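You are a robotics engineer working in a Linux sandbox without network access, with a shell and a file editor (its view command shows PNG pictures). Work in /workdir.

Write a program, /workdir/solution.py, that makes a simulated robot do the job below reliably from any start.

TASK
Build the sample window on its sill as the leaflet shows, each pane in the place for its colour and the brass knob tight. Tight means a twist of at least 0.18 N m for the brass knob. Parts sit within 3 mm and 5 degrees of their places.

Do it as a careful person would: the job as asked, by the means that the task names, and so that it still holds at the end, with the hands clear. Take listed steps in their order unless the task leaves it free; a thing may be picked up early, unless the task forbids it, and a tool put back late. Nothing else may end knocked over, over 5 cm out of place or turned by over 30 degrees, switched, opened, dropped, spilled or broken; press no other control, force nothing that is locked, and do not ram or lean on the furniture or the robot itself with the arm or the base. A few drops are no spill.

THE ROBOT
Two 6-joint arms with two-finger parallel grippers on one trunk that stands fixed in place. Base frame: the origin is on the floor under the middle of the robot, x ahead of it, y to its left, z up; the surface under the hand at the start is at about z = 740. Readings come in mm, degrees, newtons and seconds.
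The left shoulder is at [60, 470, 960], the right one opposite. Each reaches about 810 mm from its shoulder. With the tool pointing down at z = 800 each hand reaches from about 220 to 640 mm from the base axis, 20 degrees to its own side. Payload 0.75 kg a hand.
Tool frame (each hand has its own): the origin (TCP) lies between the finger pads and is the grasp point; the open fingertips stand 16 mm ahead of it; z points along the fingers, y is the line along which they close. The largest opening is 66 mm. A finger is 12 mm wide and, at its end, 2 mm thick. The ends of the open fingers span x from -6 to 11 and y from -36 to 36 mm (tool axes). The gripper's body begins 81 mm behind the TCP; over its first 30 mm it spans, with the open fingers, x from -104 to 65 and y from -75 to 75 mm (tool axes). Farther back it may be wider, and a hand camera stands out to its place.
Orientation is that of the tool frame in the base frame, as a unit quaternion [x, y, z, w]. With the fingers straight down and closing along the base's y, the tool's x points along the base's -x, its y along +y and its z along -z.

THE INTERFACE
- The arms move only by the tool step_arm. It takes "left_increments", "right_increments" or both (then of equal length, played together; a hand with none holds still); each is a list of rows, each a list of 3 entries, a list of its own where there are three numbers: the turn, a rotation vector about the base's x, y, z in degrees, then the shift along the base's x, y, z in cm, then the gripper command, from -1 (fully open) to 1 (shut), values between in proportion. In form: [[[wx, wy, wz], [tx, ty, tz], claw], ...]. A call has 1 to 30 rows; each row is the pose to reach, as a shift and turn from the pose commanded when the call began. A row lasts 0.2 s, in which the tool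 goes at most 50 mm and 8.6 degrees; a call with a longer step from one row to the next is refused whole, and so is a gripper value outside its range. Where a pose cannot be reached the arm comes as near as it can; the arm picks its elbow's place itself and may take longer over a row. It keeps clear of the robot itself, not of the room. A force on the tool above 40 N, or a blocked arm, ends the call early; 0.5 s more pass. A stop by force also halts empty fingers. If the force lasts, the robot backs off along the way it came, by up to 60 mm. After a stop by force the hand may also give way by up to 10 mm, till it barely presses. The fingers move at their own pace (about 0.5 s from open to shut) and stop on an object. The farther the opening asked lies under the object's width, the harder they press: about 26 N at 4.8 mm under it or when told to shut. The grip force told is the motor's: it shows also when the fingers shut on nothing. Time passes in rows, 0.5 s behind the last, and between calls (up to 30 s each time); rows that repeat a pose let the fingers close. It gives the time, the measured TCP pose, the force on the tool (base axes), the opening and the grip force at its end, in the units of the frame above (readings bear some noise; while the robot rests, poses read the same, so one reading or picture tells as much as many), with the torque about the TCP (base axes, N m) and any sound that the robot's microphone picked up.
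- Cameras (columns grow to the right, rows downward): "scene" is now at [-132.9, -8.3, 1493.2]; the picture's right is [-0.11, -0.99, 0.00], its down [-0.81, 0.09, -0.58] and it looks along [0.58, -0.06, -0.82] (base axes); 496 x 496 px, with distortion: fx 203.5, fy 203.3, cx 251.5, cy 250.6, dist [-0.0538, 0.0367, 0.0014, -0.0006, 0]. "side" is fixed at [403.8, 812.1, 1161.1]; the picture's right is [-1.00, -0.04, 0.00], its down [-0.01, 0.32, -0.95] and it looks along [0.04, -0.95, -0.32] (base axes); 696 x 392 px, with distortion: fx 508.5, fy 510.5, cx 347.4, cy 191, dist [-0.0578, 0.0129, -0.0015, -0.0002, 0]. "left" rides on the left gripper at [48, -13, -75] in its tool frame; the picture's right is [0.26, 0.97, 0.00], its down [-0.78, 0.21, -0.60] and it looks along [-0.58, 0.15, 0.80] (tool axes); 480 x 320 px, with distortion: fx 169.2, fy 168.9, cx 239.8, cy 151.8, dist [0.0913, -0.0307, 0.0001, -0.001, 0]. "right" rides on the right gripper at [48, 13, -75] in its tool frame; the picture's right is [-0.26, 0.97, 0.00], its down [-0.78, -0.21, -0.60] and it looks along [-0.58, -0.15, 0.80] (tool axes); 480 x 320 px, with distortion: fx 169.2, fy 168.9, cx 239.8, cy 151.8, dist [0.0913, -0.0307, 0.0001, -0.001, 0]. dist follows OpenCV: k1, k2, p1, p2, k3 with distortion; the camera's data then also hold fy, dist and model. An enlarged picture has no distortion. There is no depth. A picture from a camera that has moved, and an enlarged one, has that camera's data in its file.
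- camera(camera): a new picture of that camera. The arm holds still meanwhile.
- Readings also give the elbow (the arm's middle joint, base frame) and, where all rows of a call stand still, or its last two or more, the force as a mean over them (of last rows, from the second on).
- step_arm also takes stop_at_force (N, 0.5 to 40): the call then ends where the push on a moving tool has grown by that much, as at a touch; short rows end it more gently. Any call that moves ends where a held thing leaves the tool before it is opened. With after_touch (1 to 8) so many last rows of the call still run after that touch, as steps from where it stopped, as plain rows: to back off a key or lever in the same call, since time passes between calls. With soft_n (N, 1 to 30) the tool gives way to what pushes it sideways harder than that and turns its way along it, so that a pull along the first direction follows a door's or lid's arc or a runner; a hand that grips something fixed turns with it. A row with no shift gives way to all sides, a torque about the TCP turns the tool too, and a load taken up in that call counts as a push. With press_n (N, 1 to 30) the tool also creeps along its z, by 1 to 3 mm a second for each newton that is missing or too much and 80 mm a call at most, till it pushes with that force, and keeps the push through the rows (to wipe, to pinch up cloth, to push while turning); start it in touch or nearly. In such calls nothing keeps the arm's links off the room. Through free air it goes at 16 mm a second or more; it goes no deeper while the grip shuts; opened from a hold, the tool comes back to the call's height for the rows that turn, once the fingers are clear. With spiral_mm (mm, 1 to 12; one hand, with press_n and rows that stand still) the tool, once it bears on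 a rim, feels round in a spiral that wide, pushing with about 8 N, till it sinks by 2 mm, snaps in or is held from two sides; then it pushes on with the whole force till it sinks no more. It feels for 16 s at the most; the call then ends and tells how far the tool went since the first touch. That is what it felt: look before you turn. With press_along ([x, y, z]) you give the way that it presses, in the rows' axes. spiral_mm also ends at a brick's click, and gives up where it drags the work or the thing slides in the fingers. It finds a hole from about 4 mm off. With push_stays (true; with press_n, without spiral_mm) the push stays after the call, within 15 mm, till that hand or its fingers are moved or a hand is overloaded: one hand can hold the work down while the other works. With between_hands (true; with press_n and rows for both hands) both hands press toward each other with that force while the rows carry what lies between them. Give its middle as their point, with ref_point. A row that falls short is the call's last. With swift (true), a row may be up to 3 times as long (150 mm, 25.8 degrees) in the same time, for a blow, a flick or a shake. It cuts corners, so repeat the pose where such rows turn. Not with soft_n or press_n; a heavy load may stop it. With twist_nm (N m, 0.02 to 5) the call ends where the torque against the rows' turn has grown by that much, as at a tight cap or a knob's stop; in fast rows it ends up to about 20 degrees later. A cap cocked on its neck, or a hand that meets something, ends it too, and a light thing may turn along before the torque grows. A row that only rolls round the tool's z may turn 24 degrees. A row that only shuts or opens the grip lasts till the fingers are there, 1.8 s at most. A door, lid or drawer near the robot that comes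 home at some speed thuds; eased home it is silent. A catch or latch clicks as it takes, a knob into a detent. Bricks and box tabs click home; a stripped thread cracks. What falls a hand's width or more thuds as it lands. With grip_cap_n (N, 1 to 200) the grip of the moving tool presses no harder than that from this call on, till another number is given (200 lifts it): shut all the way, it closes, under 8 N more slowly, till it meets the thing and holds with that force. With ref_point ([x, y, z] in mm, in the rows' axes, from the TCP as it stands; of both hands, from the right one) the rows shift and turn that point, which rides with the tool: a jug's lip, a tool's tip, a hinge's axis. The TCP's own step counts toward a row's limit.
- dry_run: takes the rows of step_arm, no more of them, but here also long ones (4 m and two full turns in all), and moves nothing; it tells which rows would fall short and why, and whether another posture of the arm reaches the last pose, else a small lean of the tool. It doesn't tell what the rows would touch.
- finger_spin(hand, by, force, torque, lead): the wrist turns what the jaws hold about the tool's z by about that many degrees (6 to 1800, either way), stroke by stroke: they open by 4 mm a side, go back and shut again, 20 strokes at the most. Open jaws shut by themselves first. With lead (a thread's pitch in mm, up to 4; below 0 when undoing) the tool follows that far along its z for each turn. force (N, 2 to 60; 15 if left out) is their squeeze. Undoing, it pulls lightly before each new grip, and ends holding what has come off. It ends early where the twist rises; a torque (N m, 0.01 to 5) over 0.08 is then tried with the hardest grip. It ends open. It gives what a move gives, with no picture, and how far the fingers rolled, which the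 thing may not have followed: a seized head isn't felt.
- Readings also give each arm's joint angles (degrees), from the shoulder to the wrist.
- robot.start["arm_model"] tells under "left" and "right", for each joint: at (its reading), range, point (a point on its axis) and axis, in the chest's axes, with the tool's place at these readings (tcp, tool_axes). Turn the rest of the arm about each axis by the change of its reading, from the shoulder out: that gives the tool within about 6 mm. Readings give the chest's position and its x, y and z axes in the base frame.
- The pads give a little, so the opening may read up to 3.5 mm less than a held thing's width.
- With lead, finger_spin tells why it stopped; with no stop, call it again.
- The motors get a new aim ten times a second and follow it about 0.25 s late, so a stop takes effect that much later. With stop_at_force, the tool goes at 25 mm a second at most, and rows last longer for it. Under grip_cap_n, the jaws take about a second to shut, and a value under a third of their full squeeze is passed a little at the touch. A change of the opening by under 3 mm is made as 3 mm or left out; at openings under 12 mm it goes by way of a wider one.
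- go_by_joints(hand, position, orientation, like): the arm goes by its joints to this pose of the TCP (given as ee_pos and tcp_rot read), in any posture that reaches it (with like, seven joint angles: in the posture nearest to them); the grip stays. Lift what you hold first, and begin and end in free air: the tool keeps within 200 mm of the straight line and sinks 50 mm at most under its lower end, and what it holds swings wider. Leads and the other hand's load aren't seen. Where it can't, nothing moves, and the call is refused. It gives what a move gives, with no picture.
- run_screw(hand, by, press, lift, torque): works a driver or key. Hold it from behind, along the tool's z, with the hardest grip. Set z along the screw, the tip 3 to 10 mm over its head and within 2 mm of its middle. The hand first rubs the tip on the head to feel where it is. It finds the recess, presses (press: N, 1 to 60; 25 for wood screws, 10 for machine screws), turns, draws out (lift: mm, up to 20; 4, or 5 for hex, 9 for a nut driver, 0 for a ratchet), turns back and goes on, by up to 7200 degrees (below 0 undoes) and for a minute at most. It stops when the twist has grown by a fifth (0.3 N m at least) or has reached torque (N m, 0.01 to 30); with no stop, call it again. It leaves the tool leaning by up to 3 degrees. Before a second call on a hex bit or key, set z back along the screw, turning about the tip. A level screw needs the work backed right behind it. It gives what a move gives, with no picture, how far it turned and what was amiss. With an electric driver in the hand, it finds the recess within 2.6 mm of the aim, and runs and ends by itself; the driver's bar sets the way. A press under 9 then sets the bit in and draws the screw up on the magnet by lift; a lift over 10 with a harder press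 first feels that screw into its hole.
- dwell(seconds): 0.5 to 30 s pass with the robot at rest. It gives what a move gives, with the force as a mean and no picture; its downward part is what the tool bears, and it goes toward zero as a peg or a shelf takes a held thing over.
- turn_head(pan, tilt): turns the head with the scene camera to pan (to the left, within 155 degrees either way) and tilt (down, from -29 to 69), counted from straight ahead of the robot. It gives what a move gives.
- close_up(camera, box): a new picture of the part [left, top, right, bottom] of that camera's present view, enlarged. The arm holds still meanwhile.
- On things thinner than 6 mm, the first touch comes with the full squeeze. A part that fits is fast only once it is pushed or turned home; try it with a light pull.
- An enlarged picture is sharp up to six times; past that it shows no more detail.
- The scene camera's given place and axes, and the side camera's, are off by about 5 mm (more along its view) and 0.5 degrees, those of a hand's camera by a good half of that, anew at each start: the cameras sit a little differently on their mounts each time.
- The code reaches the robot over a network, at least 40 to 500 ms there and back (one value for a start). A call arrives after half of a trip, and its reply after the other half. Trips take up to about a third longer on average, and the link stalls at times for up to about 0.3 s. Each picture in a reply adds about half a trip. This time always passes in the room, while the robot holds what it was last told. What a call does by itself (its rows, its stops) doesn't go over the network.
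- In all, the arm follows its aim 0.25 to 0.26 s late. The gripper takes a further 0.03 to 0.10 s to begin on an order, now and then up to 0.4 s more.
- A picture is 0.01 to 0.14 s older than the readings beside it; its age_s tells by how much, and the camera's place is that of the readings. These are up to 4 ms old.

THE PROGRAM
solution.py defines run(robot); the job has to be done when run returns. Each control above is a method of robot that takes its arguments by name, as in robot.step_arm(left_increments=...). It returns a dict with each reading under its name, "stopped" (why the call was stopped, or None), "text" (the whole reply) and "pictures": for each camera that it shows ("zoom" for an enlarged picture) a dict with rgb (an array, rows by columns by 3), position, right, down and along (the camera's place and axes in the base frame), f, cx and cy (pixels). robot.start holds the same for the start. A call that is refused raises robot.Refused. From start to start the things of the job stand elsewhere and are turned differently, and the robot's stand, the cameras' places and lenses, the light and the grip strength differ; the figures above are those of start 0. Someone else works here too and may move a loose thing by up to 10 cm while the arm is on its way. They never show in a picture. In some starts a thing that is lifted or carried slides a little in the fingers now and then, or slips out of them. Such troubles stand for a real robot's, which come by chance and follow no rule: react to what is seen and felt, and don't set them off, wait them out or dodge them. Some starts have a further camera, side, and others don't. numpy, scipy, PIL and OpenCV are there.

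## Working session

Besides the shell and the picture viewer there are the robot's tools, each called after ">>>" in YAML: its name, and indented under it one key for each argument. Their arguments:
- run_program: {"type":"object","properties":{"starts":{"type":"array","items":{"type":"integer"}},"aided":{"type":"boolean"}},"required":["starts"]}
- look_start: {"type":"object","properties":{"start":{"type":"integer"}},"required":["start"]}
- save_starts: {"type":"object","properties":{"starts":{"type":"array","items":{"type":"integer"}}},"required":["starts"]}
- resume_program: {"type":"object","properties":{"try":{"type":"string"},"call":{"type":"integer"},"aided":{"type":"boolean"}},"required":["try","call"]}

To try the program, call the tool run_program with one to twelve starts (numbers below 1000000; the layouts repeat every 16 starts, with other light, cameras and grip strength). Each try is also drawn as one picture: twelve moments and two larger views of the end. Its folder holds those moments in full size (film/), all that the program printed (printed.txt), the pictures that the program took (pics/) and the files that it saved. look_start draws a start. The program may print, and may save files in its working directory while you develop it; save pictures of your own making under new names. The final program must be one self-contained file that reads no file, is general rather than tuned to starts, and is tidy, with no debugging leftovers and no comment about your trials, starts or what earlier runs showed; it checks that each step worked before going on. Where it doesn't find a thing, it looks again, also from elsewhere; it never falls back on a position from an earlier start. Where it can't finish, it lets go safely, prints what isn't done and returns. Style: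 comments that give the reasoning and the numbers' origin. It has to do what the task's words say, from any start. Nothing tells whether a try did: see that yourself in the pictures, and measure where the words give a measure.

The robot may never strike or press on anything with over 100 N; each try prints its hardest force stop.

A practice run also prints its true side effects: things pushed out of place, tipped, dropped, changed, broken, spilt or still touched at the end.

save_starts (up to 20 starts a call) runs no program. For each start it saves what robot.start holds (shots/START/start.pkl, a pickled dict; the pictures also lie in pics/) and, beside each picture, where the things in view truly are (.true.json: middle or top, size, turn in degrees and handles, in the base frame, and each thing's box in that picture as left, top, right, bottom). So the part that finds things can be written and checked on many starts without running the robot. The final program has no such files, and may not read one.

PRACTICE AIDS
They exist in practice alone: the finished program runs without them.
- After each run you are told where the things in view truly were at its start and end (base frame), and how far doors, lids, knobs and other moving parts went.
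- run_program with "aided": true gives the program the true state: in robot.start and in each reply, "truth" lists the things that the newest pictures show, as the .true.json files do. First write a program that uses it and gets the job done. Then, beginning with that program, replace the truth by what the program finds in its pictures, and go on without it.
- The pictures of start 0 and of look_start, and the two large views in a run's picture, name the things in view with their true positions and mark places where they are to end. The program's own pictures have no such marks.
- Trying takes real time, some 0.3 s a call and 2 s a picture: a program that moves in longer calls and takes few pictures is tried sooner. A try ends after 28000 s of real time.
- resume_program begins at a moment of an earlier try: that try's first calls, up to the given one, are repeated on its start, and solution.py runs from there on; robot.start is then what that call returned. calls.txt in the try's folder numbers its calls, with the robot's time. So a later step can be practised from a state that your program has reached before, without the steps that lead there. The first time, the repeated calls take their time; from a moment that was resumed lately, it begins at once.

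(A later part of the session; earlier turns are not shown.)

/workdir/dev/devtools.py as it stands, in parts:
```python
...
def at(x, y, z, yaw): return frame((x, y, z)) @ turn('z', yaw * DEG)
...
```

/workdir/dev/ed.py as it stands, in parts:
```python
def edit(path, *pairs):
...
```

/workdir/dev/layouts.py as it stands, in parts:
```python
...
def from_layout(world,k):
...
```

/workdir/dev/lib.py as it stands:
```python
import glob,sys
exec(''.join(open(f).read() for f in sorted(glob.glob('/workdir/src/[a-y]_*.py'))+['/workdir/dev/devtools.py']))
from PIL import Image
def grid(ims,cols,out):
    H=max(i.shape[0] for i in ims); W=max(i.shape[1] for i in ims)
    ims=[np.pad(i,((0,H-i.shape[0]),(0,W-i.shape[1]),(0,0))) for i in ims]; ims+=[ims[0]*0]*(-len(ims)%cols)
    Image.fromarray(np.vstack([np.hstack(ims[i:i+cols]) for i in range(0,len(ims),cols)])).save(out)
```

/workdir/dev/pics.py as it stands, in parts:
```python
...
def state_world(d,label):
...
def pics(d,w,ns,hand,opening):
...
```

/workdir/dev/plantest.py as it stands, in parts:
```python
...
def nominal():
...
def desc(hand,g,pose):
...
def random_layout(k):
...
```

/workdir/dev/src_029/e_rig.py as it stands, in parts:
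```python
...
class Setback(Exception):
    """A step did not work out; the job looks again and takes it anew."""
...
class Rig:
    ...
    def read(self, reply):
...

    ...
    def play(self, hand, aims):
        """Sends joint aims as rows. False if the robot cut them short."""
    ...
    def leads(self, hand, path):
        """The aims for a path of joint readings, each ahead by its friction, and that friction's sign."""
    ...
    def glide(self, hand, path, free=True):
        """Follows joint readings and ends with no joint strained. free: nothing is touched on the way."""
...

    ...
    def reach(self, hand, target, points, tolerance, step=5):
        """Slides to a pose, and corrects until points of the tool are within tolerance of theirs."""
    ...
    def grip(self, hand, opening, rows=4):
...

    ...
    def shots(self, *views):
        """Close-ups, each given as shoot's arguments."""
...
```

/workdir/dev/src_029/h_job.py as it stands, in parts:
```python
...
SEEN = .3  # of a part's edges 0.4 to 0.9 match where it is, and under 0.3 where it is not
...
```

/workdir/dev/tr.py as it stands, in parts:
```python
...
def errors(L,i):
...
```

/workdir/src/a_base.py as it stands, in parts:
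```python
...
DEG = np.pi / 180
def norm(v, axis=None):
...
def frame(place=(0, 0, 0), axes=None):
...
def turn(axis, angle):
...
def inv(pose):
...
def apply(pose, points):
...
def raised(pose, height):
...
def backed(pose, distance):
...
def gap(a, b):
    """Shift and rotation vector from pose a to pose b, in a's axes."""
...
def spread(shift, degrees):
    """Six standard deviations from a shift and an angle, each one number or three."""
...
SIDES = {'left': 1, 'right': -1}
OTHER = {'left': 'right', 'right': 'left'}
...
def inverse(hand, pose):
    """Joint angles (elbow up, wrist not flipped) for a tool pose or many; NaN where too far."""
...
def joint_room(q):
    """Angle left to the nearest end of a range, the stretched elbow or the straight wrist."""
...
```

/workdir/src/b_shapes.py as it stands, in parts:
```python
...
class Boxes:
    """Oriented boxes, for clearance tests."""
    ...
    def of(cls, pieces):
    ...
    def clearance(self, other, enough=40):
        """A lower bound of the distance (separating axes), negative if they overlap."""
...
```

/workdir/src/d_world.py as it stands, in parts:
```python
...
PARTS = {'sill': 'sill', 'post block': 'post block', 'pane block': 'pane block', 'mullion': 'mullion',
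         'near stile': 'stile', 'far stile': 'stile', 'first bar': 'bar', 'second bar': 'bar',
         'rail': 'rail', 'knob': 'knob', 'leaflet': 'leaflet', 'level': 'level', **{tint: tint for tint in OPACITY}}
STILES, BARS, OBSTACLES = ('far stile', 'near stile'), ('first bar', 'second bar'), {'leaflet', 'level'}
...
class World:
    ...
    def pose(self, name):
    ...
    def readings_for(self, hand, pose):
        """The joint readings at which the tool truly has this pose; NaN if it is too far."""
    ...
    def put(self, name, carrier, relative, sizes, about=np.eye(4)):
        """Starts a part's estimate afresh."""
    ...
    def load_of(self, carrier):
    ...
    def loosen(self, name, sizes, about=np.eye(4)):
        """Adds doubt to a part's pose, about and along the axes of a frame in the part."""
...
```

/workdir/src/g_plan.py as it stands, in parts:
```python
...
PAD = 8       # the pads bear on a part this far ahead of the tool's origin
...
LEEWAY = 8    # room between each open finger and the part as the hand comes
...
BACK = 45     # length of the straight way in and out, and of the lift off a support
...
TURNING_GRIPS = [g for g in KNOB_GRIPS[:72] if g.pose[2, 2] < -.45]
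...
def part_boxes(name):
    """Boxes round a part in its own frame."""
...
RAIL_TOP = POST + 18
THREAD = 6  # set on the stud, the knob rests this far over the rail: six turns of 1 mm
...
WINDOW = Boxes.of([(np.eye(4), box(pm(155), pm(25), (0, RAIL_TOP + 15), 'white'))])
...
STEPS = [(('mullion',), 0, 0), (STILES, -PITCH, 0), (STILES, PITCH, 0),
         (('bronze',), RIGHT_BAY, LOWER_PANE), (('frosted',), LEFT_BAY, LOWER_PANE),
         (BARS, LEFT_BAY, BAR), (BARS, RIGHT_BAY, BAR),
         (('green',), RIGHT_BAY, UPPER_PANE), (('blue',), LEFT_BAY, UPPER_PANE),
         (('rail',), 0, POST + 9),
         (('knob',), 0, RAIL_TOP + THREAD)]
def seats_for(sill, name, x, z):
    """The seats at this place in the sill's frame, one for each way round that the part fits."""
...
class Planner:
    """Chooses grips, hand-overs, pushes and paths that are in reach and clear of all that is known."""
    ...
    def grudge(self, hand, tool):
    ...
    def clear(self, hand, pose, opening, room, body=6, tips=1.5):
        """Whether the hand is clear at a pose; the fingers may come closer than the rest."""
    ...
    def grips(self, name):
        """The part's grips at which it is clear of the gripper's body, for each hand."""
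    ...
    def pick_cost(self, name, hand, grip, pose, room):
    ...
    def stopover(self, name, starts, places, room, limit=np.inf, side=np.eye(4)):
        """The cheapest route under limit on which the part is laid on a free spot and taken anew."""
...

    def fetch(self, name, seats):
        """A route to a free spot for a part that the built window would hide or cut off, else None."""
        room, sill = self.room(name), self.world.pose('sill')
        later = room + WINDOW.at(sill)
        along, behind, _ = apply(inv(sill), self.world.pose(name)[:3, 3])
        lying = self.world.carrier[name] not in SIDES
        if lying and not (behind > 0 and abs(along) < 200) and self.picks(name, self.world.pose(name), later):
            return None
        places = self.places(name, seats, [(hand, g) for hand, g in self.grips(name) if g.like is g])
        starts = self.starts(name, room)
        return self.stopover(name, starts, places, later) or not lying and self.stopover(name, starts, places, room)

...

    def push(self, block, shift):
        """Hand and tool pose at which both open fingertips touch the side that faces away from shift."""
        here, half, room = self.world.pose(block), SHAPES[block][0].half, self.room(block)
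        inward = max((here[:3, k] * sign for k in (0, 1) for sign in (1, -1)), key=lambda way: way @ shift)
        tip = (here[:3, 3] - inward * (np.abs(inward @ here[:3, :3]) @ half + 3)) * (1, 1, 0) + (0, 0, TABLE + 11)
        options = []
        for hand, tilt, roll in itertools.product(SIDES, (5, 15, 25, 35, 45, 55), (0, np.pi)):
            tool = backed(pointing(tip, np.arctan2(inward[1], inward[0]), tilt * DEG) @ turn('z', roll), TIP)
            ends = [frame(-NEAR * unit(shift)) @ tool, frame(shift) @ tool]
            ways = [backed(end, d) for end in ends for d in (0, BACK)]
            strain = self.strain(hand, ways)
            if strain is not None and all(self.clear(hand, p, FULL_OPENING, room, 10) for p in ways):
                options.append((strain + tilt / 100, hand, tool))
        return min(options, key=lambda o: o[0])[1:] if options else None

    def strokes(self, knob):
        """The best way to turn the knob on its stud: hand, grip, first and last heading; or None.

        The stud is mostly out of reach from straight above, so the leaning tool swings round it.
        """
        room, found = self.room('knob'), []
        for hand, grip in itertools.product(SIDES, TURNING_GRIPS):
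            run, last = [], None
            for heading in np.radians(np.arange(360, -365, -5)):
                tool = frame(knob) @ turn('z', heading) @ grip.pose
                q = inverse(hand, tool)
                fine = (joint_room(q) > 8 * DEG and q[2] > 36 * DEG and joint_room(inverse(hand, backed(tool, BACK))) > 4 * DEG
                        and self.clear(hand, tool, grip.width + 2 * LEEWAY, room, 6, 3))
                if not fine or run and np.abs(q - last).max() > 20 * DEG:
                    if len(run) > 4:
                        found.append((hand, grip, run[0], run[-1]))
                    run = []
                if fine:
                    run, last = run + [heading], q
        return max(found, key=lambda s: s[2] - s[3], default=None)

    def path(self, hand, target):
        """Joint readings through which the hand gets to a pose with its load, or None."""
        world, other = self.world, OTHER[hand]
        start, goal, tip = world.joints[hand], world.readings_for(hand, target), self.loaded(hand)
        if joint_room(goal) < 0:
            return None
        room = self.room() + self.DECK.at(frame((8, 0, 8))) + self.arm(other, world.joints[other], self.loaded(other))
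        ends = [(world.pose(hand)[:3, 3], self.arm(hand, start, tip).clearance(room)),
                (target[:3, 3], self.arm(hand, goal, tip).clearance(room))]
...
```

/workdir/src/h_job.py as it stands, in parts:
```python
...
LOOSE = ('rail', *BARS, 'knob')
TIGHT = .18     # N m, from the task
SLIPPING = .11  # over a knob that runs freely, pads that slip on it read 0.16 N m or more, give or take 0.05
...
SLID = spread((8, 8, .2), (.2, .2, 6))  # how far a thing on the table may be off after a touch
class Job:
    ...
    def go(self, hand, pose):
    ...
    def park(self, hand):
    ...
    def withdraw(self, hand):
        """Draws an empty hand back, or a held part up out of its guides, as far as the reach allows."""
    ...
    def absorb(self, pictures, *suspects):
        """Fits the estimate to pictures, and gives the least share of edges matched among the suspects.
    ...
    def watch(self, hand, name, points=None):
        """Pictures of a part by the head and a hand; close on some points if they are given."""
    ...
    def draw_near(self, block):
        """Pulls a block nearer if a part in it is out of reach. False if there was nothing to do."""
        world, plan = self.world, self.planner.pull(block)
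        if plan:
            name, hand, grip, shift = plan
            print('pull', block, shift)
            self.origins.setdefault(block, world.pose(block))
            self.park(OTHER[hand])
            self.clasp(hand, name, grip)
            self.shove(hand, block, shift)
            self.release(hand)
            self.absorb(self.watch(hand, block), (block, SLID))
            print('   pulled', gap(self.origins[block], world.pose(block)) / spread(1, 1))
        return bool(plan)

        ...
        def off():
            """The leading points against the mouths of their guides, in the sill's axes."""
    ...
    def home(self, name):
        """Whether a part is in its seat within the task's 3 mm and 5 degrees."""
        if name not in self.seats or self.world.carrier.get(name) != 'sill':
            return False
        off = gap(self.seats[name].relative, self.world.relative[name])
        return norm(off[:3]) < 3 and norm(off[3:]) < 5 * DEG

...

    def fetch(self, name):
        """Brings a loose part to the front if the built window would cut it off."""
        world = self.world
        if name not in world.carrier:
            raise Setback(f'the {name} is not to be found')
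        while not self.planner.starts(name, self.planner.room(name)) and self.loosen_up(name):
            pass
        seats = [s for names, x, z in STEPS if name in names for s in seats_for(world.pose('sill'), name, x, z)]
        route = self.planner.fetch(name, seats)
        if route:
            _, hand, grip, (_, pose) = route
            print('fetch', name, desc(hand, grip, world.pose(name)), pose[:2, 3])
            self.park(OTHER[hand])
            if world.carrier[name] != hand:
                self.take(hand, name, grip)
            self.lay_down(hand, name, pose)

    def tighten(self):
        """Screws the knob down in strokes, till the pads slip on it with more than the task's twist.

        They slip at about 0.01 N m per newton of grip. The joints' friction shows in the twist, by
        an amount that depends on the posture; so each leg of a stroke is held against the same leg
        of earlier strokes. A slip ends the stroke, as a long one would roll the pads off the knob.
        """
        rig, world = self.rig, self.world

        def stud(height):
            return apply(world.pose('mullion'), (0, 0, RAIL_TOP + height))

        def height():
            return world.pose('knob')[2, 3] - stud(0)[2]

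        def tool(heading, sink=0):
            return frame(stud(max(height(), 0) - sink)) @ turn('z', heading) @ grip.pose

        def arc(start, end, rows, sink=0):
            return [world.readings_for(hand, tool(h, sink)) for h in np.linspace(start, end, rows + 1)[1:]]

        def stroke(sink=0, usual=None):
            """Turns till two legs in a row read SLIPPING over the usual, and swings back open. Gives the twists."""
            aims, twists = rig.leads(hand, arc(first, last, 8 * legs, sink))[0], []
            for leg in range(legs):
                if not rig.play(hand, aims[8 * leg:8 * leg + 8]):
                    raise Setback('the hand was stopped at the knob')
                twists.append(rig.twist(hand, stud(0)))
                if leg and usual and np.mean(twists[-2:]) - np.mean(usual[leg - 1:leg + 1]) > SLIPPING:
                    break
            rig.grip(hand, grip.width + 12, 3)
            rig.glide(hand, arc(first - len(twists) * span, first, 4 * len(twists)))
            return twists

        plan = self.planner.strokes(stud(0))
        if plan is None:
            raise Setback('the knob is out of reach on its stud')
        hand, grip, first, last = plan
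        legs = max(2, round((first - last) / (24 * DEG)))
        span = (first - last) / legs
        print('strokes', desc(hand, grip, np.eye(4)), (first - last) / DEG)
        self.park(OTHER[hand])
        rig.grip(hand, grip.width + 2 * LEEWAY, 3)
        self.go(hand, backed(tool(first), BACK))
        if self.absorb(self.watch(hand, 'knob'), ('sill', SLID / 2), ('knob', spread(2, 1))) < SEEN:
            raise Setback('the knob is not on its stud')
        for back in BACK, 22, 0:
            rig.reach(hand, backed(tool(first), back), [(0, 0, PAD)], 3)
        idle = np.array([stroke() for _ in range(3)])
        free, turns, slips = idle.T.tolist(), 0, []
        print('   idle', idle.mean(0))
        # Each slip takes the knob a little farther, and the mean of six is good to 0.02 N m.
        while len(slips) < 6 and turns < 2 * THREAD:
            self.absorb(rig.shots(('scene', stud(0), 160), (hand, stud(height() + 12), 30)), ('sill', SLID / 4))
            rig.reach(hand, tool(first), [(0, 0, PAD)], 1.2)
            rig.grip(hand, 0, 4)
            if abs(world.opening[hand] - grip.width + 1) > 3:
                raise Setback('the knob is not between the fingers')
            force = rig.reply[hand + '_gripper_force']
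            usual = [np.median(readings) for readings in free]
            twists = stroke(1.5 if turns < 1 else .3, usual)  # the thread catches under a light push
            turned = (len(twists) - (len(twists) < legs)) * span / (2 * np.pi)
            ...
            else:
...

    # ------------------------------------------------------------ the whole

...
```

```bash
cd /workdir; cat dev/tr.py | head -40; cat > /tmp/s65.py <<'E'
exec(open('/workdir/dev/pics.py').read())
import time
w=state_world('runs/031_start65','18'); P=Planner(w)
stud=apply(w.pose('mullion'),(0,0,RAIL_TOP)); print(stud, w.pose('knob')[:3,3])
t=time.time(); hand,grip,first,last=P.strokes(stud); print(time.time()-t, hand, first/DEG,last/DEG)
print({k:(v/spread(1,1) if k[1] in('tool','mount') else v/DEG) for k,v in w.errors.items() if k[0]==hand})
for h in first,last:
  for up in 0,6:
    for b in 0,45:
        tool=backed(frame(stud+(0,0,up))@turn('z',h)@grip.pose,b)
        print(up,b,inverse(hand,tool)/DEG, w.readings_for(hand,tool)/DEG)
E
python3 /tmp/s65.py
```

```text
exec(open('/workdir/dev/lib.py').read())
TN={'window mullion':['mullion'],'window stile':list(STILES),'frosted pane':['frosted'],'bronze pane':['bronze'],'tinted pane':['blue'],'solar pane':['green'],'glazing bar':list(BARS),'head rail':['rail'],'brass knob':['knob'],'window sill':['sill'],'post block':['post block'],'pane block':['pane block']}
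def world_of(look):
    w=World(); w.__dict__.update(copy.deepcopy(look['before'])); w.table=Solid(w.table,'table'); return w
def centre(w,n):
    c=np.vstack([s.corners for s in SHAPES[PARTS[n]]]); return apply(w.pose(n),(c.min(0)+c.max(0))/2)
def truth_at(L,call):
    out={}
    for k,a,r in L['calls'][max(0,call-4):call]:
        got={}
        for t in r.get('truth',[]): got.setdefault(t['name'],[]).append(t)
        out.update(got)
    return out
def errors(L,i):
    w=world_of(L['looks'][i+1]); call=L['looks'][i]['call']; out={}
    for name,ts in truth_at(L,call).items():
        for t in ts:
            ns=[n for n in TN.get(name,[]) if n in w.carrier]
            if ns:
                n=min(ns,key=lambda n:norm(centre(w,n)-t['centre'])); out[n]=centre(w,n)-t['centre']
    return out
if __name__=='__main__':
    L=load_log(sys.argv[1])
    for i in range(int(sys.argv[2]),int(sys.argv[3])+1): print(i,L['looks'][i]['call'],' '.join('%s %s'%(n,np.round(e,1)) for n,e in errors(L,i).items() if len(sys.argv)<5 or any(a in n for a in sys.argv[4:])))
[469.4  -61.62 935.2 ] [469.27 -61.82 940.94]
0.6654458045959473 right 125.00000000000001 -35.0
{('right', 'zero'): array([-0.16,  0.19, -0.2 , -0.03,  2.24,  1.18]), ('right', 'flex'): array([ 0.  ,  0.11, -0.08, -0.17, -0.39,  0.  ]), ('right', 'play'): array([-0.06, -0.02,  0.07,  0.12, -0.05, -0.01]), ('right', 'tool'): array([ 2.64, -0.06, -2.26,  0.03, -0.31, -0.35]), ('right', 'mount'): array([ 1.6 ,  0.67,  2.41, -0.13, -0.11,  0.13])}
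0 0 [ 31.6   51.03  37.44  40.    93.35 -91.62] [ 32.26  50.92  37.54  39.63  90.95 -92.08]
0 45 [ 28.71  54.58  23.98  40.93 102.76 -87.34] [ 29.37  54.32  24.37  40.52 100.28 -87.95]
6 0 [ 31.6   51.13  36.11  40.05  94.3  -90.83] [ 32.26  51.02  36.2   39.68  91.91 -91.29]
6 45 [ 28.71  55.89  20.25  41.32 104.59 -85.7 ] [ 29.37  55.57  20.75  40.88 102.07 -86.36]
0 0 [ 58.26  50.9   37.71 -40.    93.17  91.6 ] [ 58.05  50.74  37.89 -39.8   90.67  90.46]
0 45 [ 61.15  54.26  24.61 -40.88 102.44  87.44] [ 60.95  53.92  25.16 -40.63  99.84  86.48]
6 0 [ 58.26  50.99  36.39 -40.05  94.11  90.81] [ 58.05  50.83  36.57 -39.85  91.62  89.67]
6 45 [ 61.15  55.44  21.13 -41.24 104.18  85.89] [ 60.95  55.03  21.81 -40.96 101.53  84.98]
```

```bash
cd /workdir; cat dev/plantest.py; grep -n "NO ROUTE\|DARE\|None\|NO " /tmp/rp.txt | cut -c1-150; awk '/^\[/{b=$0} /^layout/{l=$0} /NO ROUTE/{print l, b, $0}' /tmp/rp.txt
```

```text
exec(open('/workdir/dev/lib.py').read()); exec(open('/workdir/dev/layouts.py').read())
def nominal():
    w=World()
    w.mount={'left':frame((48.3,-12.8,-74.9),Rotation.from_rotvec([-31.1565,-24.0002,72.4496],degrees=True).as_matrix()),'right':frame((48.3,12.8,-74.9),Rotation.from_rotvec([-25.6783,-33.39,100.8111],degrees=True).as_matrix())}
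    for h in SIDES: w.joints[h]=inverse(h,PARKED[h]); w.opening[h]=66
    return w
def desc(hand,g,pose):
    T=pose@g.pose; c=apply(g.pose,(0,0,PAD))
    return '%s w%d at(%d,%d) tilt %d az %d cam%s'%(hand[0].upper(),g.width,round(c[0]),round(c[2]),round(np.degrees(np.arccos(np.clip(-T[2,2],-1,1)))),round(np.degrees(np.arctan2(T[1,2],T[0,2]))),'up' if T[2,0]>.05 else 'dn' if T[2,0]<-.05 else '')
def random_layout(k):
    r=np.random.default_rng(k); U=r.uniform
    while True:
        sx,sy=r.choice([425,475,525,575]),r.choice([-110,-60,-10,40,90])
        L=[(sx,sy),(sx+U(-120,90),sy+U(255,325),U(-120,-60)),(sx+U(-55,75),sy+U(-350,-274),U(-123,-57)),(sx+U(-136,-94),sy+U(-90,65),U(-100,-80))]
        for i in range(3):
            while True:
                p=(sx+U(-230,160),sy+U(-440,430))
                if p[0]>225 and 290<min(np.hypot(p[0]-60,p[1]-s*470) for s in (1,-1))<695: break
            L.append(p+(U(-180,180),)*(i<2))
        LAY[k%16]=tuple(L); w=nominal(); from_layout(w,k); names=w.load_of(None)
        B={n:part_boxes(n).at(frame((0,0,740-w.pose(n)[2,3]+STANDING[PARTS[n]]))@w.pose(n)) for n in names}
        if all(B[a].clearance(B[b])>25 for a,b in itertools.combinations(names,2) if not {a,b}<=OBSTACLES): return np.round(np.concatenate(L)).astype(int).tolist()
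if __name__=='__main__':
  usable={}
  for k in map(int,sys.argv[1:]):
    if k>=100: print(random_layout(k))
    w=nominal(); from_layout(w,k); P=Planner(w); P.usable=usable; print('layout',k,LAY[k%16][0]); done=set(); back=None
    for name in ('rail',*BARS,'knob'):
        P.dare=0
        while not P.starts(name,P.room(name)) and P.dare<5: P.dare+=2
        t=time.time(); r=P.fetch(name,[s for ns,x,z in STEPS if name in ns for s in seats_for(w.pose('sill'),name,x,z)])
        if r: print('  fetch %s %.1fs'%(name,time.time()-t),desc(r[1],r[2],w.pose(name)),w.pose(name)[:2,3],'->',r[3][1][:2,3]); w.put(name,None,r[3][1],spread(1,1))
    for block in ('post block','pane block'):
        P.dare=0; t=time.time(); r=P.pull(block)
        if r:
            print('  pull %.1fs'%(time.time()-t),block,r[0],desc(r[1],r[2],w.pose(r[0])),r[3],round(norm(r[3]))); w.relative[block]=frame(r[3])@w.pose(block); back=(block,-r[3])
    for names,x,z in STEPS:
        t=time.time()
        for P.dare in 0,2,4:
            rs={n:P.route(n,seats_for(w.pose('sill'),n,x,z)) for n in names if n not in done}
            if any(rs.values()): break
        dare=P.dare
        name=min(rs,key=lambda n:rs[n][0] if rs[n] else 1e9); done.add(name); seats=seats_for(w.pose('sill'),name,x,z); out=' DARE%d'%dare if dare else ''; r=rs[name]; c0=r and r[0]
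        for it in range(4):
            if it: r=P.route(name,seats)
            if r is None: out+=' NO ROUTE (%d picks)'%(len(P.starts(name,P.room(name)))); break
            _,hand,g,act=r
            if w.carrier[name] not in SIDES: out+=' pick '+desc(hand,g,w.pose(name))
            if act[0]=='seat':
                gg=g.like; q=inverse(hand,raised(act[1].pose@gg.pose,act[1].entry))/DEG
                out+=' | seat '+desc(hand,gg,act[1].pose)+' fall %d q3 %d q5 %d'%(act[2],q[2],q[4]); break
            if act[0]=='pass': out+=' | pass(up %.1f)'%act[1][2,2]; w.put(name,OTHER[hand],inv(act[2].pose),spread(1,1)); w.opening[OTHER[hand]]=act[2].width-1
            if act[0]=='rest': out+=' | rest %s'%act[1][:2,3]; w.put(name,None,act[1],spread(1,1))
        w.put(name,"sill",seats[0].relative,spread(1,1)); w.opening={h:66 for h in SIDES}
        print('  %-10s %4.1fs c%.1f'%(name,time.time()-t,c0 or 0),out,flush=True)
    if back: r=P.push(*back); print('  push back',r and desc(r[0],Grip(np.eye(4),0),r[1]))
    P.dare=0; s=P.strokes(w.pose('knob')[:3,3]); print('  strokes',s and (desc(s[0],s[1],np.eye(4)),round((s[2]-s[3])/DEG)),flush=True)
64:  frosted     0.5s c0.0  DARE4 NO ROUTE (0 picks)
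68:  blue        0.2s c0.0  DARE4 NO ROUTE (0 picks)
94:  second bar 11.8s c0.0  DARE4 NO ROUTE (0 picks)
269:  frosted     0.2s c0.0  DARE4 NO ROUTE (0 picks)
273:  blue        0.2s c0.0  DARE4 NO ROUTE (0 picks)
846:  frosted     0.2s c0.0  DARE4 NO ROUTE (0 picks)
850:  blue        0.2s c0.0  DARE4 NO ROUTE (0 picks)
layout 104 (np.int64(575), np.int64(-60)) [575, -60, 643, 256, -104, 643, -389, -79, 454, -32, -95, 428, -295, -56, 522, -497, 162, 449, 286]   frosted     0.5s c0.0  DARE4 NO ROUTE (0 picks)
layout 104 (np.int64(575), np.int64(-60)) [575, -60, 643, 256, -104, 643, -389, -79, 454, -32, -95, 428, -295, -56, 522, -497, 162, 449, 286]   blue        0.2s c0.0  DARE4 NO ROUTE (0 picks)
layout 106 (np.int64(475), np.int64(-10)) [475, -10, 512, 252, -75, 485, -325, -98, 368, -42, -90, 268, -5, -8, 575, -15, -76, 496, 363]   second bar 11.8s c0.0  DARE4 NO ROUTE (0 picks)
layout 118 (np.int64(575), np.int64(40)) [575, 40, 662, 364, -111, 631, -290, -60, 465, 76, -84, 362, 270, 95, 461, -375, 23, 704, 442]   frosted     0.2s c0.0  DARE4 NO ROUTE (0 picks)
layout 118 (np.int64(575), np.int64(40)) [575, 40, 662, 364, -111, 631, -290, -60, 465, 76, -84, 362, 270, 95, 461, -375, 23, 704, 442]   blue        0.2s c0.0  DARE4 NO ROUTE (0 picks)
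layout 158 (np.int64(575), np.int64(40)) [575, 40, 620, 337, -104, 612, -264, -65, 450, 92, -84, 479, -390, -117, 399, -183, 114, 372, 73]   frosted     0.2s c0.0  DARE4 NO ROUTE (0 picks)
layout 158 (np.int64(575), np.int64(40)) [575, 40, 620, 337, -104, 612, -264, -65, 450, 92, -84, 479, -390, -117, 399, -183, 114, 372, 73]   blue        0.2s c0.0  DARE4 NO ROUTE (0 picks)
```

```bash
cd /workdir; cp -r src dev/src_032; cat > /tmp/e1.py <<'E'
exec(open('dev/ed.py').read())
edit('g_plan.py',
(("    def fetch(self, name, seats):", "    def push(self, block, shift):"), '''    def fetch(self, name, seats, lane=Boxes.of([])):
        """A route to a free spot for a part that the built window would hide or cut off, else None.

        lane: room that has to be cleared, and kept free, for a block.
        """
        room, sill, here = self.room(name), self.world.pose('sill'), self.world.pose(name)
        later = room + WINDOW.at(sill) + lane
        along, behind, _ = apply(inv(sill), here[:3, 3])
        lying = self.world.carrier[name] not in SIDES
        amiss = behind > 0 and abs(along) < 200 or part_boxes(name).at(here).clearance(lane) < 10
        if lying and not amiss and self.picks(name, here, later):
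            return None
        places = self.places(name, seats, [(hand, g) for hand, g in self.grips(name) if g.like is g])
        starts = self.starts(name, room)
        return self.stopover(name, starts, places, later) or not lying and self.stopover(name, starts, places, room)

    def pull(self, block, *without):
        """How to draw a block nearer if a part in it is out of reach: handle, hand, grip, shift and lane.

        The handle is its nearest part; pulled by that, the block follows like a trailer.
        """
        world, here = self.world, self.world.pose(block)
        load = sorted(world.load_of(block), key=lambda n: world.relative[n][1, 3])
        bare, rest = self.room(*PARTS), self.room(block, *load, *without)

        def easy(shift, most):
            picks = (self.picks(name, frame(shift) @ world.pose(name), bare) for name in load[::-1])
            return all(p and p[0][0] < most for p in picks)

        if len(load) < 2 or easy(np.zeros(3), 2.5):
            return None
        boxes = sum((part_boxes(n).at(world.relative[n]) for n in load), part_boxes(block))
        handles = self.picks(load[0], world.pose(load[0]), self.room(load[0], *without))
        for most, length, angle in itertools.product((1.2, 2.3), range(20, 130, 10), (0, -15, 15, -30, 30)):
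            shift = (here @ turn('z', angle * DEG))[:3, 1] * -length
            lane = boxes.at(frame(shift / 2) @ here) + boxes.at(frame(shift) @ here)
            if lane.at(frame((0, 0, 14))).clearance(rest, 8) >= 8 and easy(shift, most):
                for _, hand, grip in handles:
                    if self.pick_cost(load[0], hand, grip, frame(shift) @ world.pose(load[0]), rest) is not None:
                        return load[0], hand, grip, shift, lane
        return None

'''),
(("    def strokes(self, knob):", "    def path(self, hand, target):"), '''    def strokes(self, knob):
        """The best way to turn the knob on its stud: hand, grip, first and last heading; or None.

        The stud is mostly out of reach from straight above, so the leaning tool swings round it.
        It comes and goes at the middle of its swing, where the arm is stretched least.
        """
        room, found = self.room('knob'), []
        for hand, grip in itertools.product(SIDES, TURNING_GRIPS):
            run, last = [], None
            for heading in np.radians(np.arange(360, -365, -5)):
                tool = frame(knob) @ turn('z', heading) @ grip.pose
                q = inverse(hand, tool)
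                fine = joint_room(q) > 8 * DEG and q[2] > 36 * DEG and self.clear(hand, tool, grip.width + 2 * LEEWAY, room, 6, 3)
                if not fine or run and np.abs(q - last).max() > 20 * DEG:
                    if len(run) > 4:
                        middle = frame(knob) @ turn('z', np.mean(run)) @ grip.pose
                        strain = self.strain(hand, [backed(raised(middle, THREAD), BACK)])
                        if strain is not None:
                            worth = (run[0] - run[-1]) / (20 * DEG) - strain - self.grudge(hand, middle)
                            found.append((worth, hand, grip, run[0], run[-1]))
                    run = []
                if fine:
                    run, last = run + [heading], q
        return max(found, key=lambda s: s[0])[1:] if found else None

'''))
edit('h_job.py',
("""        world, plan = self.world, self.planner.pull(block)
        if plan:
            name, hand, grip, shift = plan
""","""        world, plan = self.world, self.planner.pull(block)
        if not plan and (blocked := self.planner.pull(block, *LOOSE)):
            for name in LOOSE:
                if world.carrier.get(name, 'lost') is None:
                    self.fetch(name, blocked[-1])
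            plan = self.planner.pull(block)
        if plan:
            name, hand, grip, shift, _ = plan
"""),
('''    def fetch(self, name):
        """Brings a loose part to the front if the built window would cut it off."""''','''    def fetch(self, name, *lane):
        """Brings a loose part to the front if the built window would cut it off, or if it lies in a block's lane."""'''),
("route = self.planner.fetch(name, seats)","route = self.planner.fetch(name, seats, *lane)"),
("""        off = gap(self.seats[name].relative, self.world.relative[name])
        return norm(off[:3]) < 3 and norm(off[3:]) < 5 * DEG""","""        off = gap(self.seats[name].relative, self.world.relative[name])
        return norm(off[:3]) < 3 and norm(off[3:5 if name == 'knob' else 6]) < 5 * DEG  # the knob is round"""),
(("    def tighten(self):","    # ------------------------------------------------------------ the whole"),'''    def tighten(self):
        """Screws the knob down in strokes, till the pads slip on it with more than the task's twist.

        The joints' friction shows in the twist, by an amount that depends on the posture; so each
        leg of a stroke is held against the same leg of earlier strokes. The knob has facets, so the
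        twist swings while the pads slip, and the knob keeps the peak: over 0.014 N m per newton of
        grip. Two legs pass a whole facet. Then the stroke ends, before the pads roll off the knob.
        """
        rig, world = self.rig, self.world

        def stud(height):
            return apply(world.pose('mullion'), (0, 0, RAIL_TOP + height))

        def height():
            return world.pose('knob')[2, 3] - stud(0)[2]

        def tool(heading, sink=0):
            return frame(stud(max(height(), 0) - sink)) @ turn('z', heading) @ grip.pose

        def arc(start, end, rows, sink=0):
            return [world.readings_for(hand, tool(h, sink)) for h in np.linspace(start, end, rows + 1)[1:]]

        def slipped(twists, usual):
            return len(twists) > 1 and np.mean(np.subtract(twists, usual[:len(twists)])[-2:]) > SLIPPING

        def stroke(sink=0, usual=None):
            """Turns to the end or till the pads slip, and swings back open. Gives each leg's twist."""
            aims, twists = rig.leads(hand, arc(first, last, 8 * legs, sink))[0], []
            for leg in range(legs):
                if not rig.play(hand, aims[8 * leg:8 * leg + 8]):
                    raise Setback('the hand was stopped at the knob')
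                twists.append(rig.twist(hand, stud(0)))
                if usual and slipped(twists, usual):
                    break
            rig.grip(hand, grip.width + 12, 3)
            rig.glide(hand, arc(first - len(twists) * span, first, 4 * len(twists)))
            return twists

        plan = self.planner.strokes(stud(0))
        if plan is None:
            raise Setback('the knob is out of reach on its stud')
        hand, grip, first, last = plan
        legs = max(2, round((first - last) / (24 * DEG)))
        span, middle = (first - last) / legs, (first + last) / 2
        print('strokes', desc(hand, grip, np.eye(4)), (first - last) / DEG)
        self.planner.tried.append((hand, tool(middle)))
        self.park(OTHER[hand])
        rig.grip(hand, grip.width + 2 * LEEWAY, 3)
        self.go(hand, backed(tool(middle), BACK))
        if self.absorb(self.watch(hand, 'knob'), ('sill', SLID / 2), ('knob', spread(2, 1))) < SEEN:
            raise Setback('the knob is not on its stud')
        for back in BACK, 22, 0:
            rig.reach(hand, backed(tool(middle), back), [(0, 0, PAD)], 3)
        rig.glide(hand, arc(middle, first, 4 * legs))
        idle = np.array([stroke() for _ in range(3)])
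        free, turns, slips = idle.T.tolist(), 0, []
        print('   idle', idle.mean(0))
        # One slip could be noise; four with the knob seen down on the rail are not.
        while turns < 2 * THREAD and (len(slips) < 4 or max(slips) < TIGHT):
            self.absorb(rig.shots(('scene', stud(0), 160), (hand, stud(height() + 12), 30)), ('sill', SLID / 4))
            rig.reach(hand, tool(first), [(0, 0, PAD)], 1.2)
            rig.grip(hand, 0, 4)
            if abs(world.opening[hand] - grip.width + 1) > 3:
                raise Setback('the knob is not between the fingers')
            force = rig.reply[hand + '_gripper_force']
            usual = [np.median(readings) for readings in free]
            twists = stroke(1.5 if turns < 1 else .3, usual)  # the thread catches under a light push
            turned = (len(twists) - slipped(twists, usual)) * span / (2 * np.pi)
            turns += turned
            if height() > 2:
                for readings, twist in zip(free, twists):
                    readings.append(twist)
            elif slipped(twists, usual):
                slips.append(max(twists - idle.mean(0)[:len(twists)]))
            print('   stroke turns %.2f height %.1f grip %.0f' % (turns, height(), force), twists - idle.mean(0)[:len(twists)], len(slips))
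            world.relative['knob'] = raised(world.relative['knob'], -np.clip(turned, 0, max(height(), 0)))
            world.loosen('knob', spread((.2, .2, .4), .2))
            world.loosen('mullion', spread(.05, .1))
        rig.glide(hand, arc(first, middle, 4 * legs))
        self.withdraw(hand)
        world.absorb(self.watch(hand, 'knob'))
        print('   knob height', height(), 'twist', np.array(slips))
        if len(slips) < 4 or max(slips) < TIGHT or height() > 1.5:
            raise Setback('the knob is not surely tight')
        self.seats['knob'].relative = raised(self.seats['knob'].relative, -THREAD)
        self.tight = True

'''))
edit('dev/plantest.py',("""        P.dare=0; t=time.time(); r=P.pull(block)
""","""        P.dare=0; t=time.time(); r=P.pull(block)
        if not r and (b:=P.pull(block,'rail',*BARS,'knob')):
            for name in ('rail',*BARS,'knob'):
                f=P.fetch(name,[s for ns,x,z in STEPS if name in ns for s in seats_for(w.pose('sill'),name,x,z)],b[-1])
                if f: print('  aside',name,w.pose(name)[:2,3],'->',f[3][1][:2,3]); w.put(name,None,f[3][1],spread(1,1))
            r=P.pull(block)
"""))
E
python3 /tmp/e1.py; cat dev/lib.py; (python3 dev/plantest.py 104 118 > /tmp/p1.txt 2>&1 &  python3 dev/plantest.py 158 106 > /tmp/p2.txt 2>&1; wait); cat /tmp/p1.txt /tmp/p2.txt | cut -c1-170
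```

```text
import glob,sys
exec(''.join(open(f).read() for f in sorted(glob.glob('/workdir/src/[a-y]_*.py'))+['/workdir/dev/devtools.py']))
from PIL import Image
def grid(ims,cols,out):
    H=max(i.shape[0] for i in ims); W=max(i.shape[1] for i in ims)
    ims=[np.pad(i,((0,H-i.shape[0]),(0,W-i.shape[1]),(0,0))) for i in ims]; ims+=[ims[0]*0]*(-len(ims)%cols)
    Image.fromarray(np.vstack([np.hstack(ims[i:i+cols]) for i in range(0,len(ims),cols)])).save(out)
[575, -60, 643, 256, -104, 643, -389, -79, 454, -32, -95, 428, -295, -56, 522, -497, 162, 449, 286]
layout 104 (np.int64(575), np.int64(-60))
  mullion     2.9s c4.7  pick L w26 at(0,132) tilt 20 az -14 camdn | pass(up 1.0) | seat R w26 at(0,85) tilt 60 az 0 camup fall 0 q3 69 q5 44
  far stile   2.2s c3.0  pick L w26 at(0,132) tilt 40 az -14 camdn | seat L w26 at(0,132) tilt 40 az 0 camdn fall 0 q3 50 q5 57
  near stile  2.7s c3.8  pick L w24 at(0,60) tilt 50 az -104 camup | pass(up 1.0) | seat R w24 at(0,132) tilt 30 az 90 camup fall 0 q3 53 q5 74
  bronze      1.7s c8.2  pick R w5 at(0,28) tilt 40 az 101 camup | seat R w5 at(0,28) tilt 40 az 90 camup fall 81 q3 40 q5 78
  frosted     0.2s c0.0  DARE4 NO ROUTE (0 picks)
  first bar   4.1s c12.9  pick R w20 at(-34,8) tilt 50 az -56 camdn | seat R w20 at(-34,8) tilt 50 az 90 camdn fall 72 q3 32 q5 68
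  second bar  3.7s c6.0  pick R w20 at(0,8) tilt 25 az 162 camup | seat R w20 at(0,8) tilt 25 az 90 camup fall 34 q3 28 q5 85
  green       1.6s c3.7  pick R w5 at(0,28) tilt 40 az 101 camup | seat R w5 at(0,28) tilt 40 az 90 camup fall 0 q3 40 q5 78
  blue        0.2s c0.0  DARE4 NO ROUTE (0 picks)
  rail        2.6s c5.3  pick R w28 at(20,4) tilt 40 az 85 camup | seat R w28 at(20,4) tilt 40 az 90 camup fall 0 q3 30 q5 77
  knob        7.9s c4.5  pick L w27 at(0,20) tilt 55 az 30 camdn | seat L w27 at(0,20) tilt 55 az -45 camdn fall 0 q3 43 q5 31
  strokes ('R w27 at(0,16) tilt 50 az 0 camdn', 100)
[575, 40, 662, 364, -111, 631, -290, -60, 465, 76, -84, 362, 270, 95, 461, -375, 23, 704, 442]
layout 118 (np.int64(575), np.int64(40))
  mullion     1.4s c2.5  pick L w26 at(0,132) tilt 40 az -21 camup | seat L w26 at(0,132) tilt 40 az 0 camup fall 0 q3 39 q5 63
  near stile  2.6s c1.2  pick L w24 at(0,132) tilt 20 az 69 camup | seat L w24 at(0,132) tilt 20 az -90 camup fall 0 q3 39 q5 83
  far stile   2.0s c4.3  pick L w26 at(0,132) tilt 40 az -21 camdn | pass(up 1.0) | seat R w26 at(0,60) tilt 50 az 0 camup fall 0 q3 70 q5 40
  bronze      1.3s c12.2  pick R w5 at(0,28) tilt 60 az -60 camup | seat R w5 at(0,28) tilt 60 az 90 camup fall 103 q3 34 q5 66
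  frosted     0.2s c0.0  DARE4 NO ROUTE (0 picks)
  first bar   8.0s c6.4  pick L w20 at(0,8) tilt 35 az -85 camdn | seat L w20 at(0,8) tilt 35 az -90 camdn fall 46 q3 37 q5 76
  second bar  5.6s c13.7  pick R w20 at(0,8) tilt 0 az 23 cam | rest [ 390. -100.] pick R w20 at(-17,8) tilt 50 az 90 camdn | seat R w20 at(-17,8) tilt 50 az 90 camdn fal
  green       1.1s c7.5  pick R w5 at(0,28) tilt 60 az -60 camup | seat R w5 at(0,28) tilt 60 az 90 camup fall 22 q3 34 q5 66
  blue        0.2s c0.0  DARE4 NO ROUTE (0 picks)
  rail        2.4s c7.9  pick L w28 at(-40,4) tilt 40 az -84 camup | seat L w28 at(-40,4) tilt 40 az -90 camup fall 0 q3 30 q5 77
  knob        4.3s c2.6  pick L w27 at(0,16) tilt 35 az -15 camdn | seat L w27 at(0,16) tilt 35 az -45 camdn fall 0 q3 45 q5 55
  strokes ('L w27 at(0,16) tilt 50 az 0 camdn', 90)
[575, 40, 620, 337, -104, 612, -264, -65, 450, 92, -84, 479, -390, -117, 399, -183, 114, 372, 73]
layout 158 (np.int64(575), np.int64(40))
  mullion     1.5s c3.9  pick L w26 at(0,132) tilt 40 az -14 camdn | seat L w26 at(0,132) tilt 40 az 0 camdn fall 0 q3 39 q5 63
  far stile   2.7s c0.9  pick L w26 at(0,85) tilt 30 az -14 camdn | seat L w26 at(0,85) tilt 30 az 0 camdn fall 0 q3 72 q5 47
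  near stile  2.6s c4.3  pick L w26 at(0,132) tilt 10 az 166 camup | pass(up 0.9) | seat R w26 at(0,85) tilt 60 az 0 camup fall 0 q3 76 q5 42
  bronze      1.3s c12.4  pick R w5 at(0,28) tilt 60 az -65 camup | seat R w5 at(0,28) tilt 60 az 90 camup fall 103 q3 34 q5 66
  frosted     0.2s c0.0  DARE4 NO ROUTE (0 picks)
  first bar  11.0s c9.9  pick R w20 at(34,8) tilt 40 az 63 camdn | pass(up 0.2) | seat L w20 at(0,-6) tilt 30 az -90 camup fall 58 q3 32 q5 79
  second bar  2.1s c10.0  pick R w20 at(-17,8) tilt 50 az 114 camdn | seat R w20 at(-17,8) tilt 50 az 90 camdn fall 64 q3 35 q5 67
  green       2.2s c3.2  pick R w5 at(0,28) tilt 0 az 115 cam | pass(up 0.8) | pass(up 0.8) | seat R w5 at(0,28) tilt 60 az 90 camup fall 22 q3 34 q5 66
  blue        0.2s c0.0  DARE4 NO ROUTE (0 picks)
  rail        2.5s c7.9  pick L w28 at(-40,4) tilt 40 az -84 camup | seat L w28 at(-40,4) tilt 40 az -90 camup fall 0 q3 30 q5 77
  knob        8.3s c2.4  pick L w27 at(0,16) tilt 35 az 0 camdn | seat L w27 at(0,16) tilt 35 az -45 camdn fall 0 q3 45 q5 55
  strokes ('L w27 at(0,16) tilt 50 az 0 camdn', 90)
[475, -10, 512, 252, -75, 485, -325, -98, 368, -42, -90, 268, -5, -8, 575, -15, -76, 496, 363]
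layout 106 (np.int64(475), np.int64(-10))
  mullion     3.7s c1.3  pick L w24 at(0,132) tilt 30 az -75 camup | seat L w24 at(0,132) tilt 30 az -90 camup fall 0 q3 45 q5 67
  far stile   3.3s c0.2  pick L w26 at(0,132) tilt 10 az 15 camup | seat L w26 at(0,132) tilt 10 az 0 camup fall 0 q3 62 q5 74
  near stile  3.3s c3.0  pick L w26 at(0,35) tilt 60 az 15 camup | pass(up 0.9) | seat R w26 at(0,132) tilt 10 az 0 camup fall 0 q3 67 q5 72
  bronze      3.5s c3.7  pick R w5 at(0,28) tilt 10 az 82 camup | seat R w5 at(0,28) tilt 10 az 90 camup fall 23 q3 32 q5 94
  frosted     5.8s c8.6  pick R w5 at(42,0) tilt 60 az 82 camdn | pass(up 0.7) | seat L w5 at(0,28) tilt 20 az -90 camup fall 47 q3 43 q5 82
  first bar   9.7s c2.4  pick L w20 at(0,8) tilt 10 az 172 camup | seat L w20 at(0,8) tilt 10 az -90 camup fall 2 q3 36 q5 87
  second bar 10.3s c0.0  DARE4 NO ROUTE (0 picks)
  green       2.8s c1.3  pick R w5 at(0,28) tilt 20 az 82 camup | seat R w5 at(0,28) tilt 20 az 90 camup fall 0 q3 50 q5 80
  blue        2.7s c4.3  pick R w5 at(0,28) tilt 40 az 82 camup | seat R w5 at(0,28) tilt 40 az 90 camup fall 14 q3 31 q5 70
  rail        5.3s c2.5  pick R w28 at(0,4) tilt 30 az 90 camdn | seat R w28 at(0,4) tilt 30 az 90 camdn fall 0 q3 47 q5 70
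  knob       10.5s c1.8  pick L w27 at(0,16) tilt 30 az 45 camdn | seat L w27 at(0,16) tilt 30 az -45 camdn fall 0 q3 55 q5 56
  strokes ('R w27 at(0,16) tilt 45 az 0 camdn', 125)
```

```bash
cd /workdir; cat dev/layouts.py | tail -15; cat > /tmp/d.py <<'E'
__name__='x'; exec(open('/workdir/dev/plantest.py').read())
for k in 104,118,158:
    random_layout(k); w=nominal(); from_layout(w,k); P=Planner(w); block='pane block'
    here=w.pose(block); load=sorted(w.load_of(block),key=lambda n:w.relative[n][1,3]); bare,rest=P.room(*PARTS),P.room(block,*load,*LOOSE)
    boxes=sum((part_boxes(n).at(w.relative[n]) for n in load), part_boxes(block))
    handles=P.picks(load[0],w.pose(load[0]),P.room(load[0]))
    print(k,load,len(handles))
    for length in 40,80,120,160:
        for angle in (0,-30,30):
            shift=(here@turn('z',angle*DEG))[:3,1]*-length
            lane=boxes.at(frame(shift/2)@here)+boxes.at(frame(shift)@here)
            ps=[P.picks(n,frame(shift)@w.pose(n),bare) for n in load]
            print('  ',length,angle,'clear %.0f'%lane.at(frame((0,0,14))).clearance(rest,8),[round(p[0][0],1) if p else None for p in ps],sum(P.pick_cost(load[0],h,g,frame(shift)@w.pose(load[0]),rest) is not None for _,h,g in handles))
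E
python3 /tmp/d.py
```

```text
    s,pb,nb,r,b1,b2,kn=LAY[k%16]; P={}
    P['sill']=at(*s,770,-90); P['post block']=B=at(*pb[:2],768,pb[2]); P['pane block']=N=at(*nb[:2],760,nb[2])
    P['near stile']=B@at(0,-70,0,180); P['mullion']=B; P['far stile']=B@at(0,70,0,0)
    for c,y in zip(('bronze','green','frosted','blue'),(-75,-25,25,75)): P[c]=N@at(0,y,21,0)
    P['rail']=at(*r[:2],749,r[2]); P['first bar']=at(*b1[:2],748,b1[2]); P['second bar']=at(*b2[:2],748,b2[2]); P['knob']=at(*kn,740,0)
    return P
def from_layout(world,k):
    P=layout_poses(k); sx,sy=LAY[k%16][0]
    for n,T in P.items():
        b='post block' if n in ('near stile','mullion','far stile') else 'pane block' if n in OPACITY else None
        if b: world.put(n,b,inv(P[b])@T,spread((.6,.6,.3),(.7,.7,1)))
        else: world.put(n,None,T,spread((3,3,.4),(.15,.15,2)))
    world.put('leaflet',None,at(sx+270,sy,740,-90),spread(.01,.01)); world.put('level',None,at(sx+215,sy-570,740,-2),spread(.01,.01))
    world.free_spots=sorted([p for p in itertools.product(range(240,500,30),range(-300,301,40)) if p[0]>sx-200],key=lambda p:np.hypot(p[0]-300,p[1]))
    world.table=box((sx-250,sx+470),pm(640,sy),(720,740),'table')
104 ['bronze', 'green', 'frosted', 'blue'] 150
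   40 0 clear 8 [np.float64(0.0), np.float64(0.0), np.float64(0.5), None] 150
   40 -30 clear 8 [np.float64(0.0), np.float64(0.1), np.float64(0.6), None] 148
   40 30 clear 8 [np.float64(0.0), np.float64(0.1), np.float64(0.7), None] 148
   80 0 clear 8 [np.float64(0.0), np.float64(0.0), np.float64(0.1), np.float64(0.7)] 149
   80 -30 clear 8 [np.float64(0.0), np.float64(0.0), np.float64(0.2), np.float64(1.2)] 150
   80 30 clear 8 [np.float64(0.0), np.float64(0.0), np.float64(0.2), np.float64(1.2)] 146
   120 0 clear 8 [np.float64(0.0), np.float64(0.0), np.float64(0.0), np.float64(0.2)] 150
   120 -30 clear 8 [np.float64(0.0), np.float64(0.0), np.float64(0.0), np.float64(0.3)] 150
   120 30 clear 8 [np.float64(0.0), np.float64(0.0), np.float64(0.0), np.float64(0.4)] 147
   160 0 clear 8 [np.float64(0.0), np.float64(0.0), np.float64(0.0), np.float64(0.0)] 150
   160 -30 clear 8 [np.float64(0.0), np.float64(0.0), np.float64(0.0), np.float64(0.1)] 150
   160 30 clear 8 [np.float64(0.0), np.float64(0.0), np.float64(0.0), np.float64(0.1)] 150
118 ['bronze', 'green', 'frosted', 'blue'] 143
   40 0 clear 8 [np.float64(0.0), np.float64(0.1), np.float64(0.6), None] 143
   40 -30 clear 8 [np.float64(0.0), np.float64(0.1), np.float64(0.7), None] 143
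   40 30 clear 8 [np.float64(0.0), np.float64(0.1), np.float64(0.8), None] 143
   80 0 clear 8 [np.float64(0.0), np.float64(0.0), np.float64(0.1), np.float64(0.9)] 143
   80 -30 clear 8 [np.float64(0.0), np.float64(0.0), np.float64(0.2), np.float64(1.1)] 143
   80 30 clear 8 [np.float64(0.0), np.float64(0.0), np.float64(0.3), np.float64(1.5)] 142
   120 0 clear 8 [np.float64(0.0), np.float64(0.0), np.float64(0.0), np.float64(0.2)] 143
   120 -30 clear 8 [np.float64(0.0), np.float64(0.0), np.float64(0.0), np.float64(0.3)] 143
   120 30 clear 8 [np.float64(0.0), np.float64(0.0), np.float64(0.1), np.float64(0.6)] 141
   160 0 clear 8 [np.float64(0.0), np.float64(0.0), np.float64(0.0), np.float64(0.0)] 143
   160 -30 clear 8 [np.float64(0.0), np.float64(0.0), np.float64(0.0), np.float64(0.0)] 143
   160 30 clear 0 [np.float64(0.0), np.float64(0.0), np.float64(0.0), np.float64(0.2)] 133
158 ['bronze', 'green', 'frosted', 'blue'] 157
   40 0 clear 8 [np.float64(0.0), np.float64(0.0), np.float64(0.5), None] 154
   40 -30 clear 8 [np.float64(0.0), np.float64(0.1), np.float64(0.6), None] 157
   40 30 clear 8 [np.float64(0.0), np.float64(0.1), np.float64(0.7), None] 152
   80 0 clear 8 [np.float64(0.0), np.float64(0.0), np.float64(0.1), np.float64(0.7)] 152
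   80 -30 clear 8 [np.float64(0.0), np.float64(0.0), np.float64(0.1), np.float64(1.0)] 157
   80 30 clear 8 [np.float64(0.0), np.float64(0.0), np.float64(0.2), np.float64(1.2)] 148
   120 0 clear 8 [np.float64(0.0), np.float64(0.0), np.float64(0.0), np.float64(0.2)] 152
   120 -30 clear 8 [np.float64(0.0), np.float64(0.0), np.float64(0.0), np.float64(0.3)] 157
   120 30 clear 8 [np.float64(0.0), np.float64(0.0), np.float64(0.0), np.float64(0.4)] 146
   160 0 clear 8 [np.float64(0.0), np.float64(0.0), np.float64(0.0), np.float64(0.0)] 157
   160 -30 clear 8 [np.float64(0.0), np.float64(0.0), np.float64(0.0), np.float64(0.0)] 157
   160 30 clear 8 [np.float64(0.0), np.float64(0.0), np.float64(0.0), np.float64(0.1)] 151
```

```bash
cd /workdir; cat > /tmp/d.py <<'E'
__name__='x'; exec(open('/workdir/dev/plantest.py').read())
for k in 104,118,158:
    random_layout(k); w=nominal(); from_layout(w,k); P=Planner(w); block='pane block'
    r=P.pull(block); b=P.pull(block,*LOOSE); print(k, r and r[3], b and b[3])
    for name in LOOSE:
        print('  ',name,part_boxes(name).at(w.pose(name)).clearance(b[-1]), P.fetch(name,[s for ns,x,z in STEPS if name in ns for s in seats_for(w.pose('sill'),name,x,z)],b[-1]))
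E
python3 /tmp/d.py; grep -n "aside" dev/plantest.py
```

```text
104 None [-68.75 -13.15  -0.  ]
   rail 40 None
   first bar 16.001563850272348 None
   second bar 0.0 False
   knob 40 None
118 None [-60.65 -34.95  -0.  ]
   rail 40 None
   first bar 40 None
   second bar 0.0 False
   knob 40 None
158 None [-63.34 -29.8   -0.  ]
   rail 40 None
   first bar 0.0 False
   second bar 40 None
   knob 40 None
38:                if f: print('  aside',name,w.pose(name)[:2,3],'->',f[3][1][:2,3]); w.put(name,None,f[3][1],spread(1,1))
```

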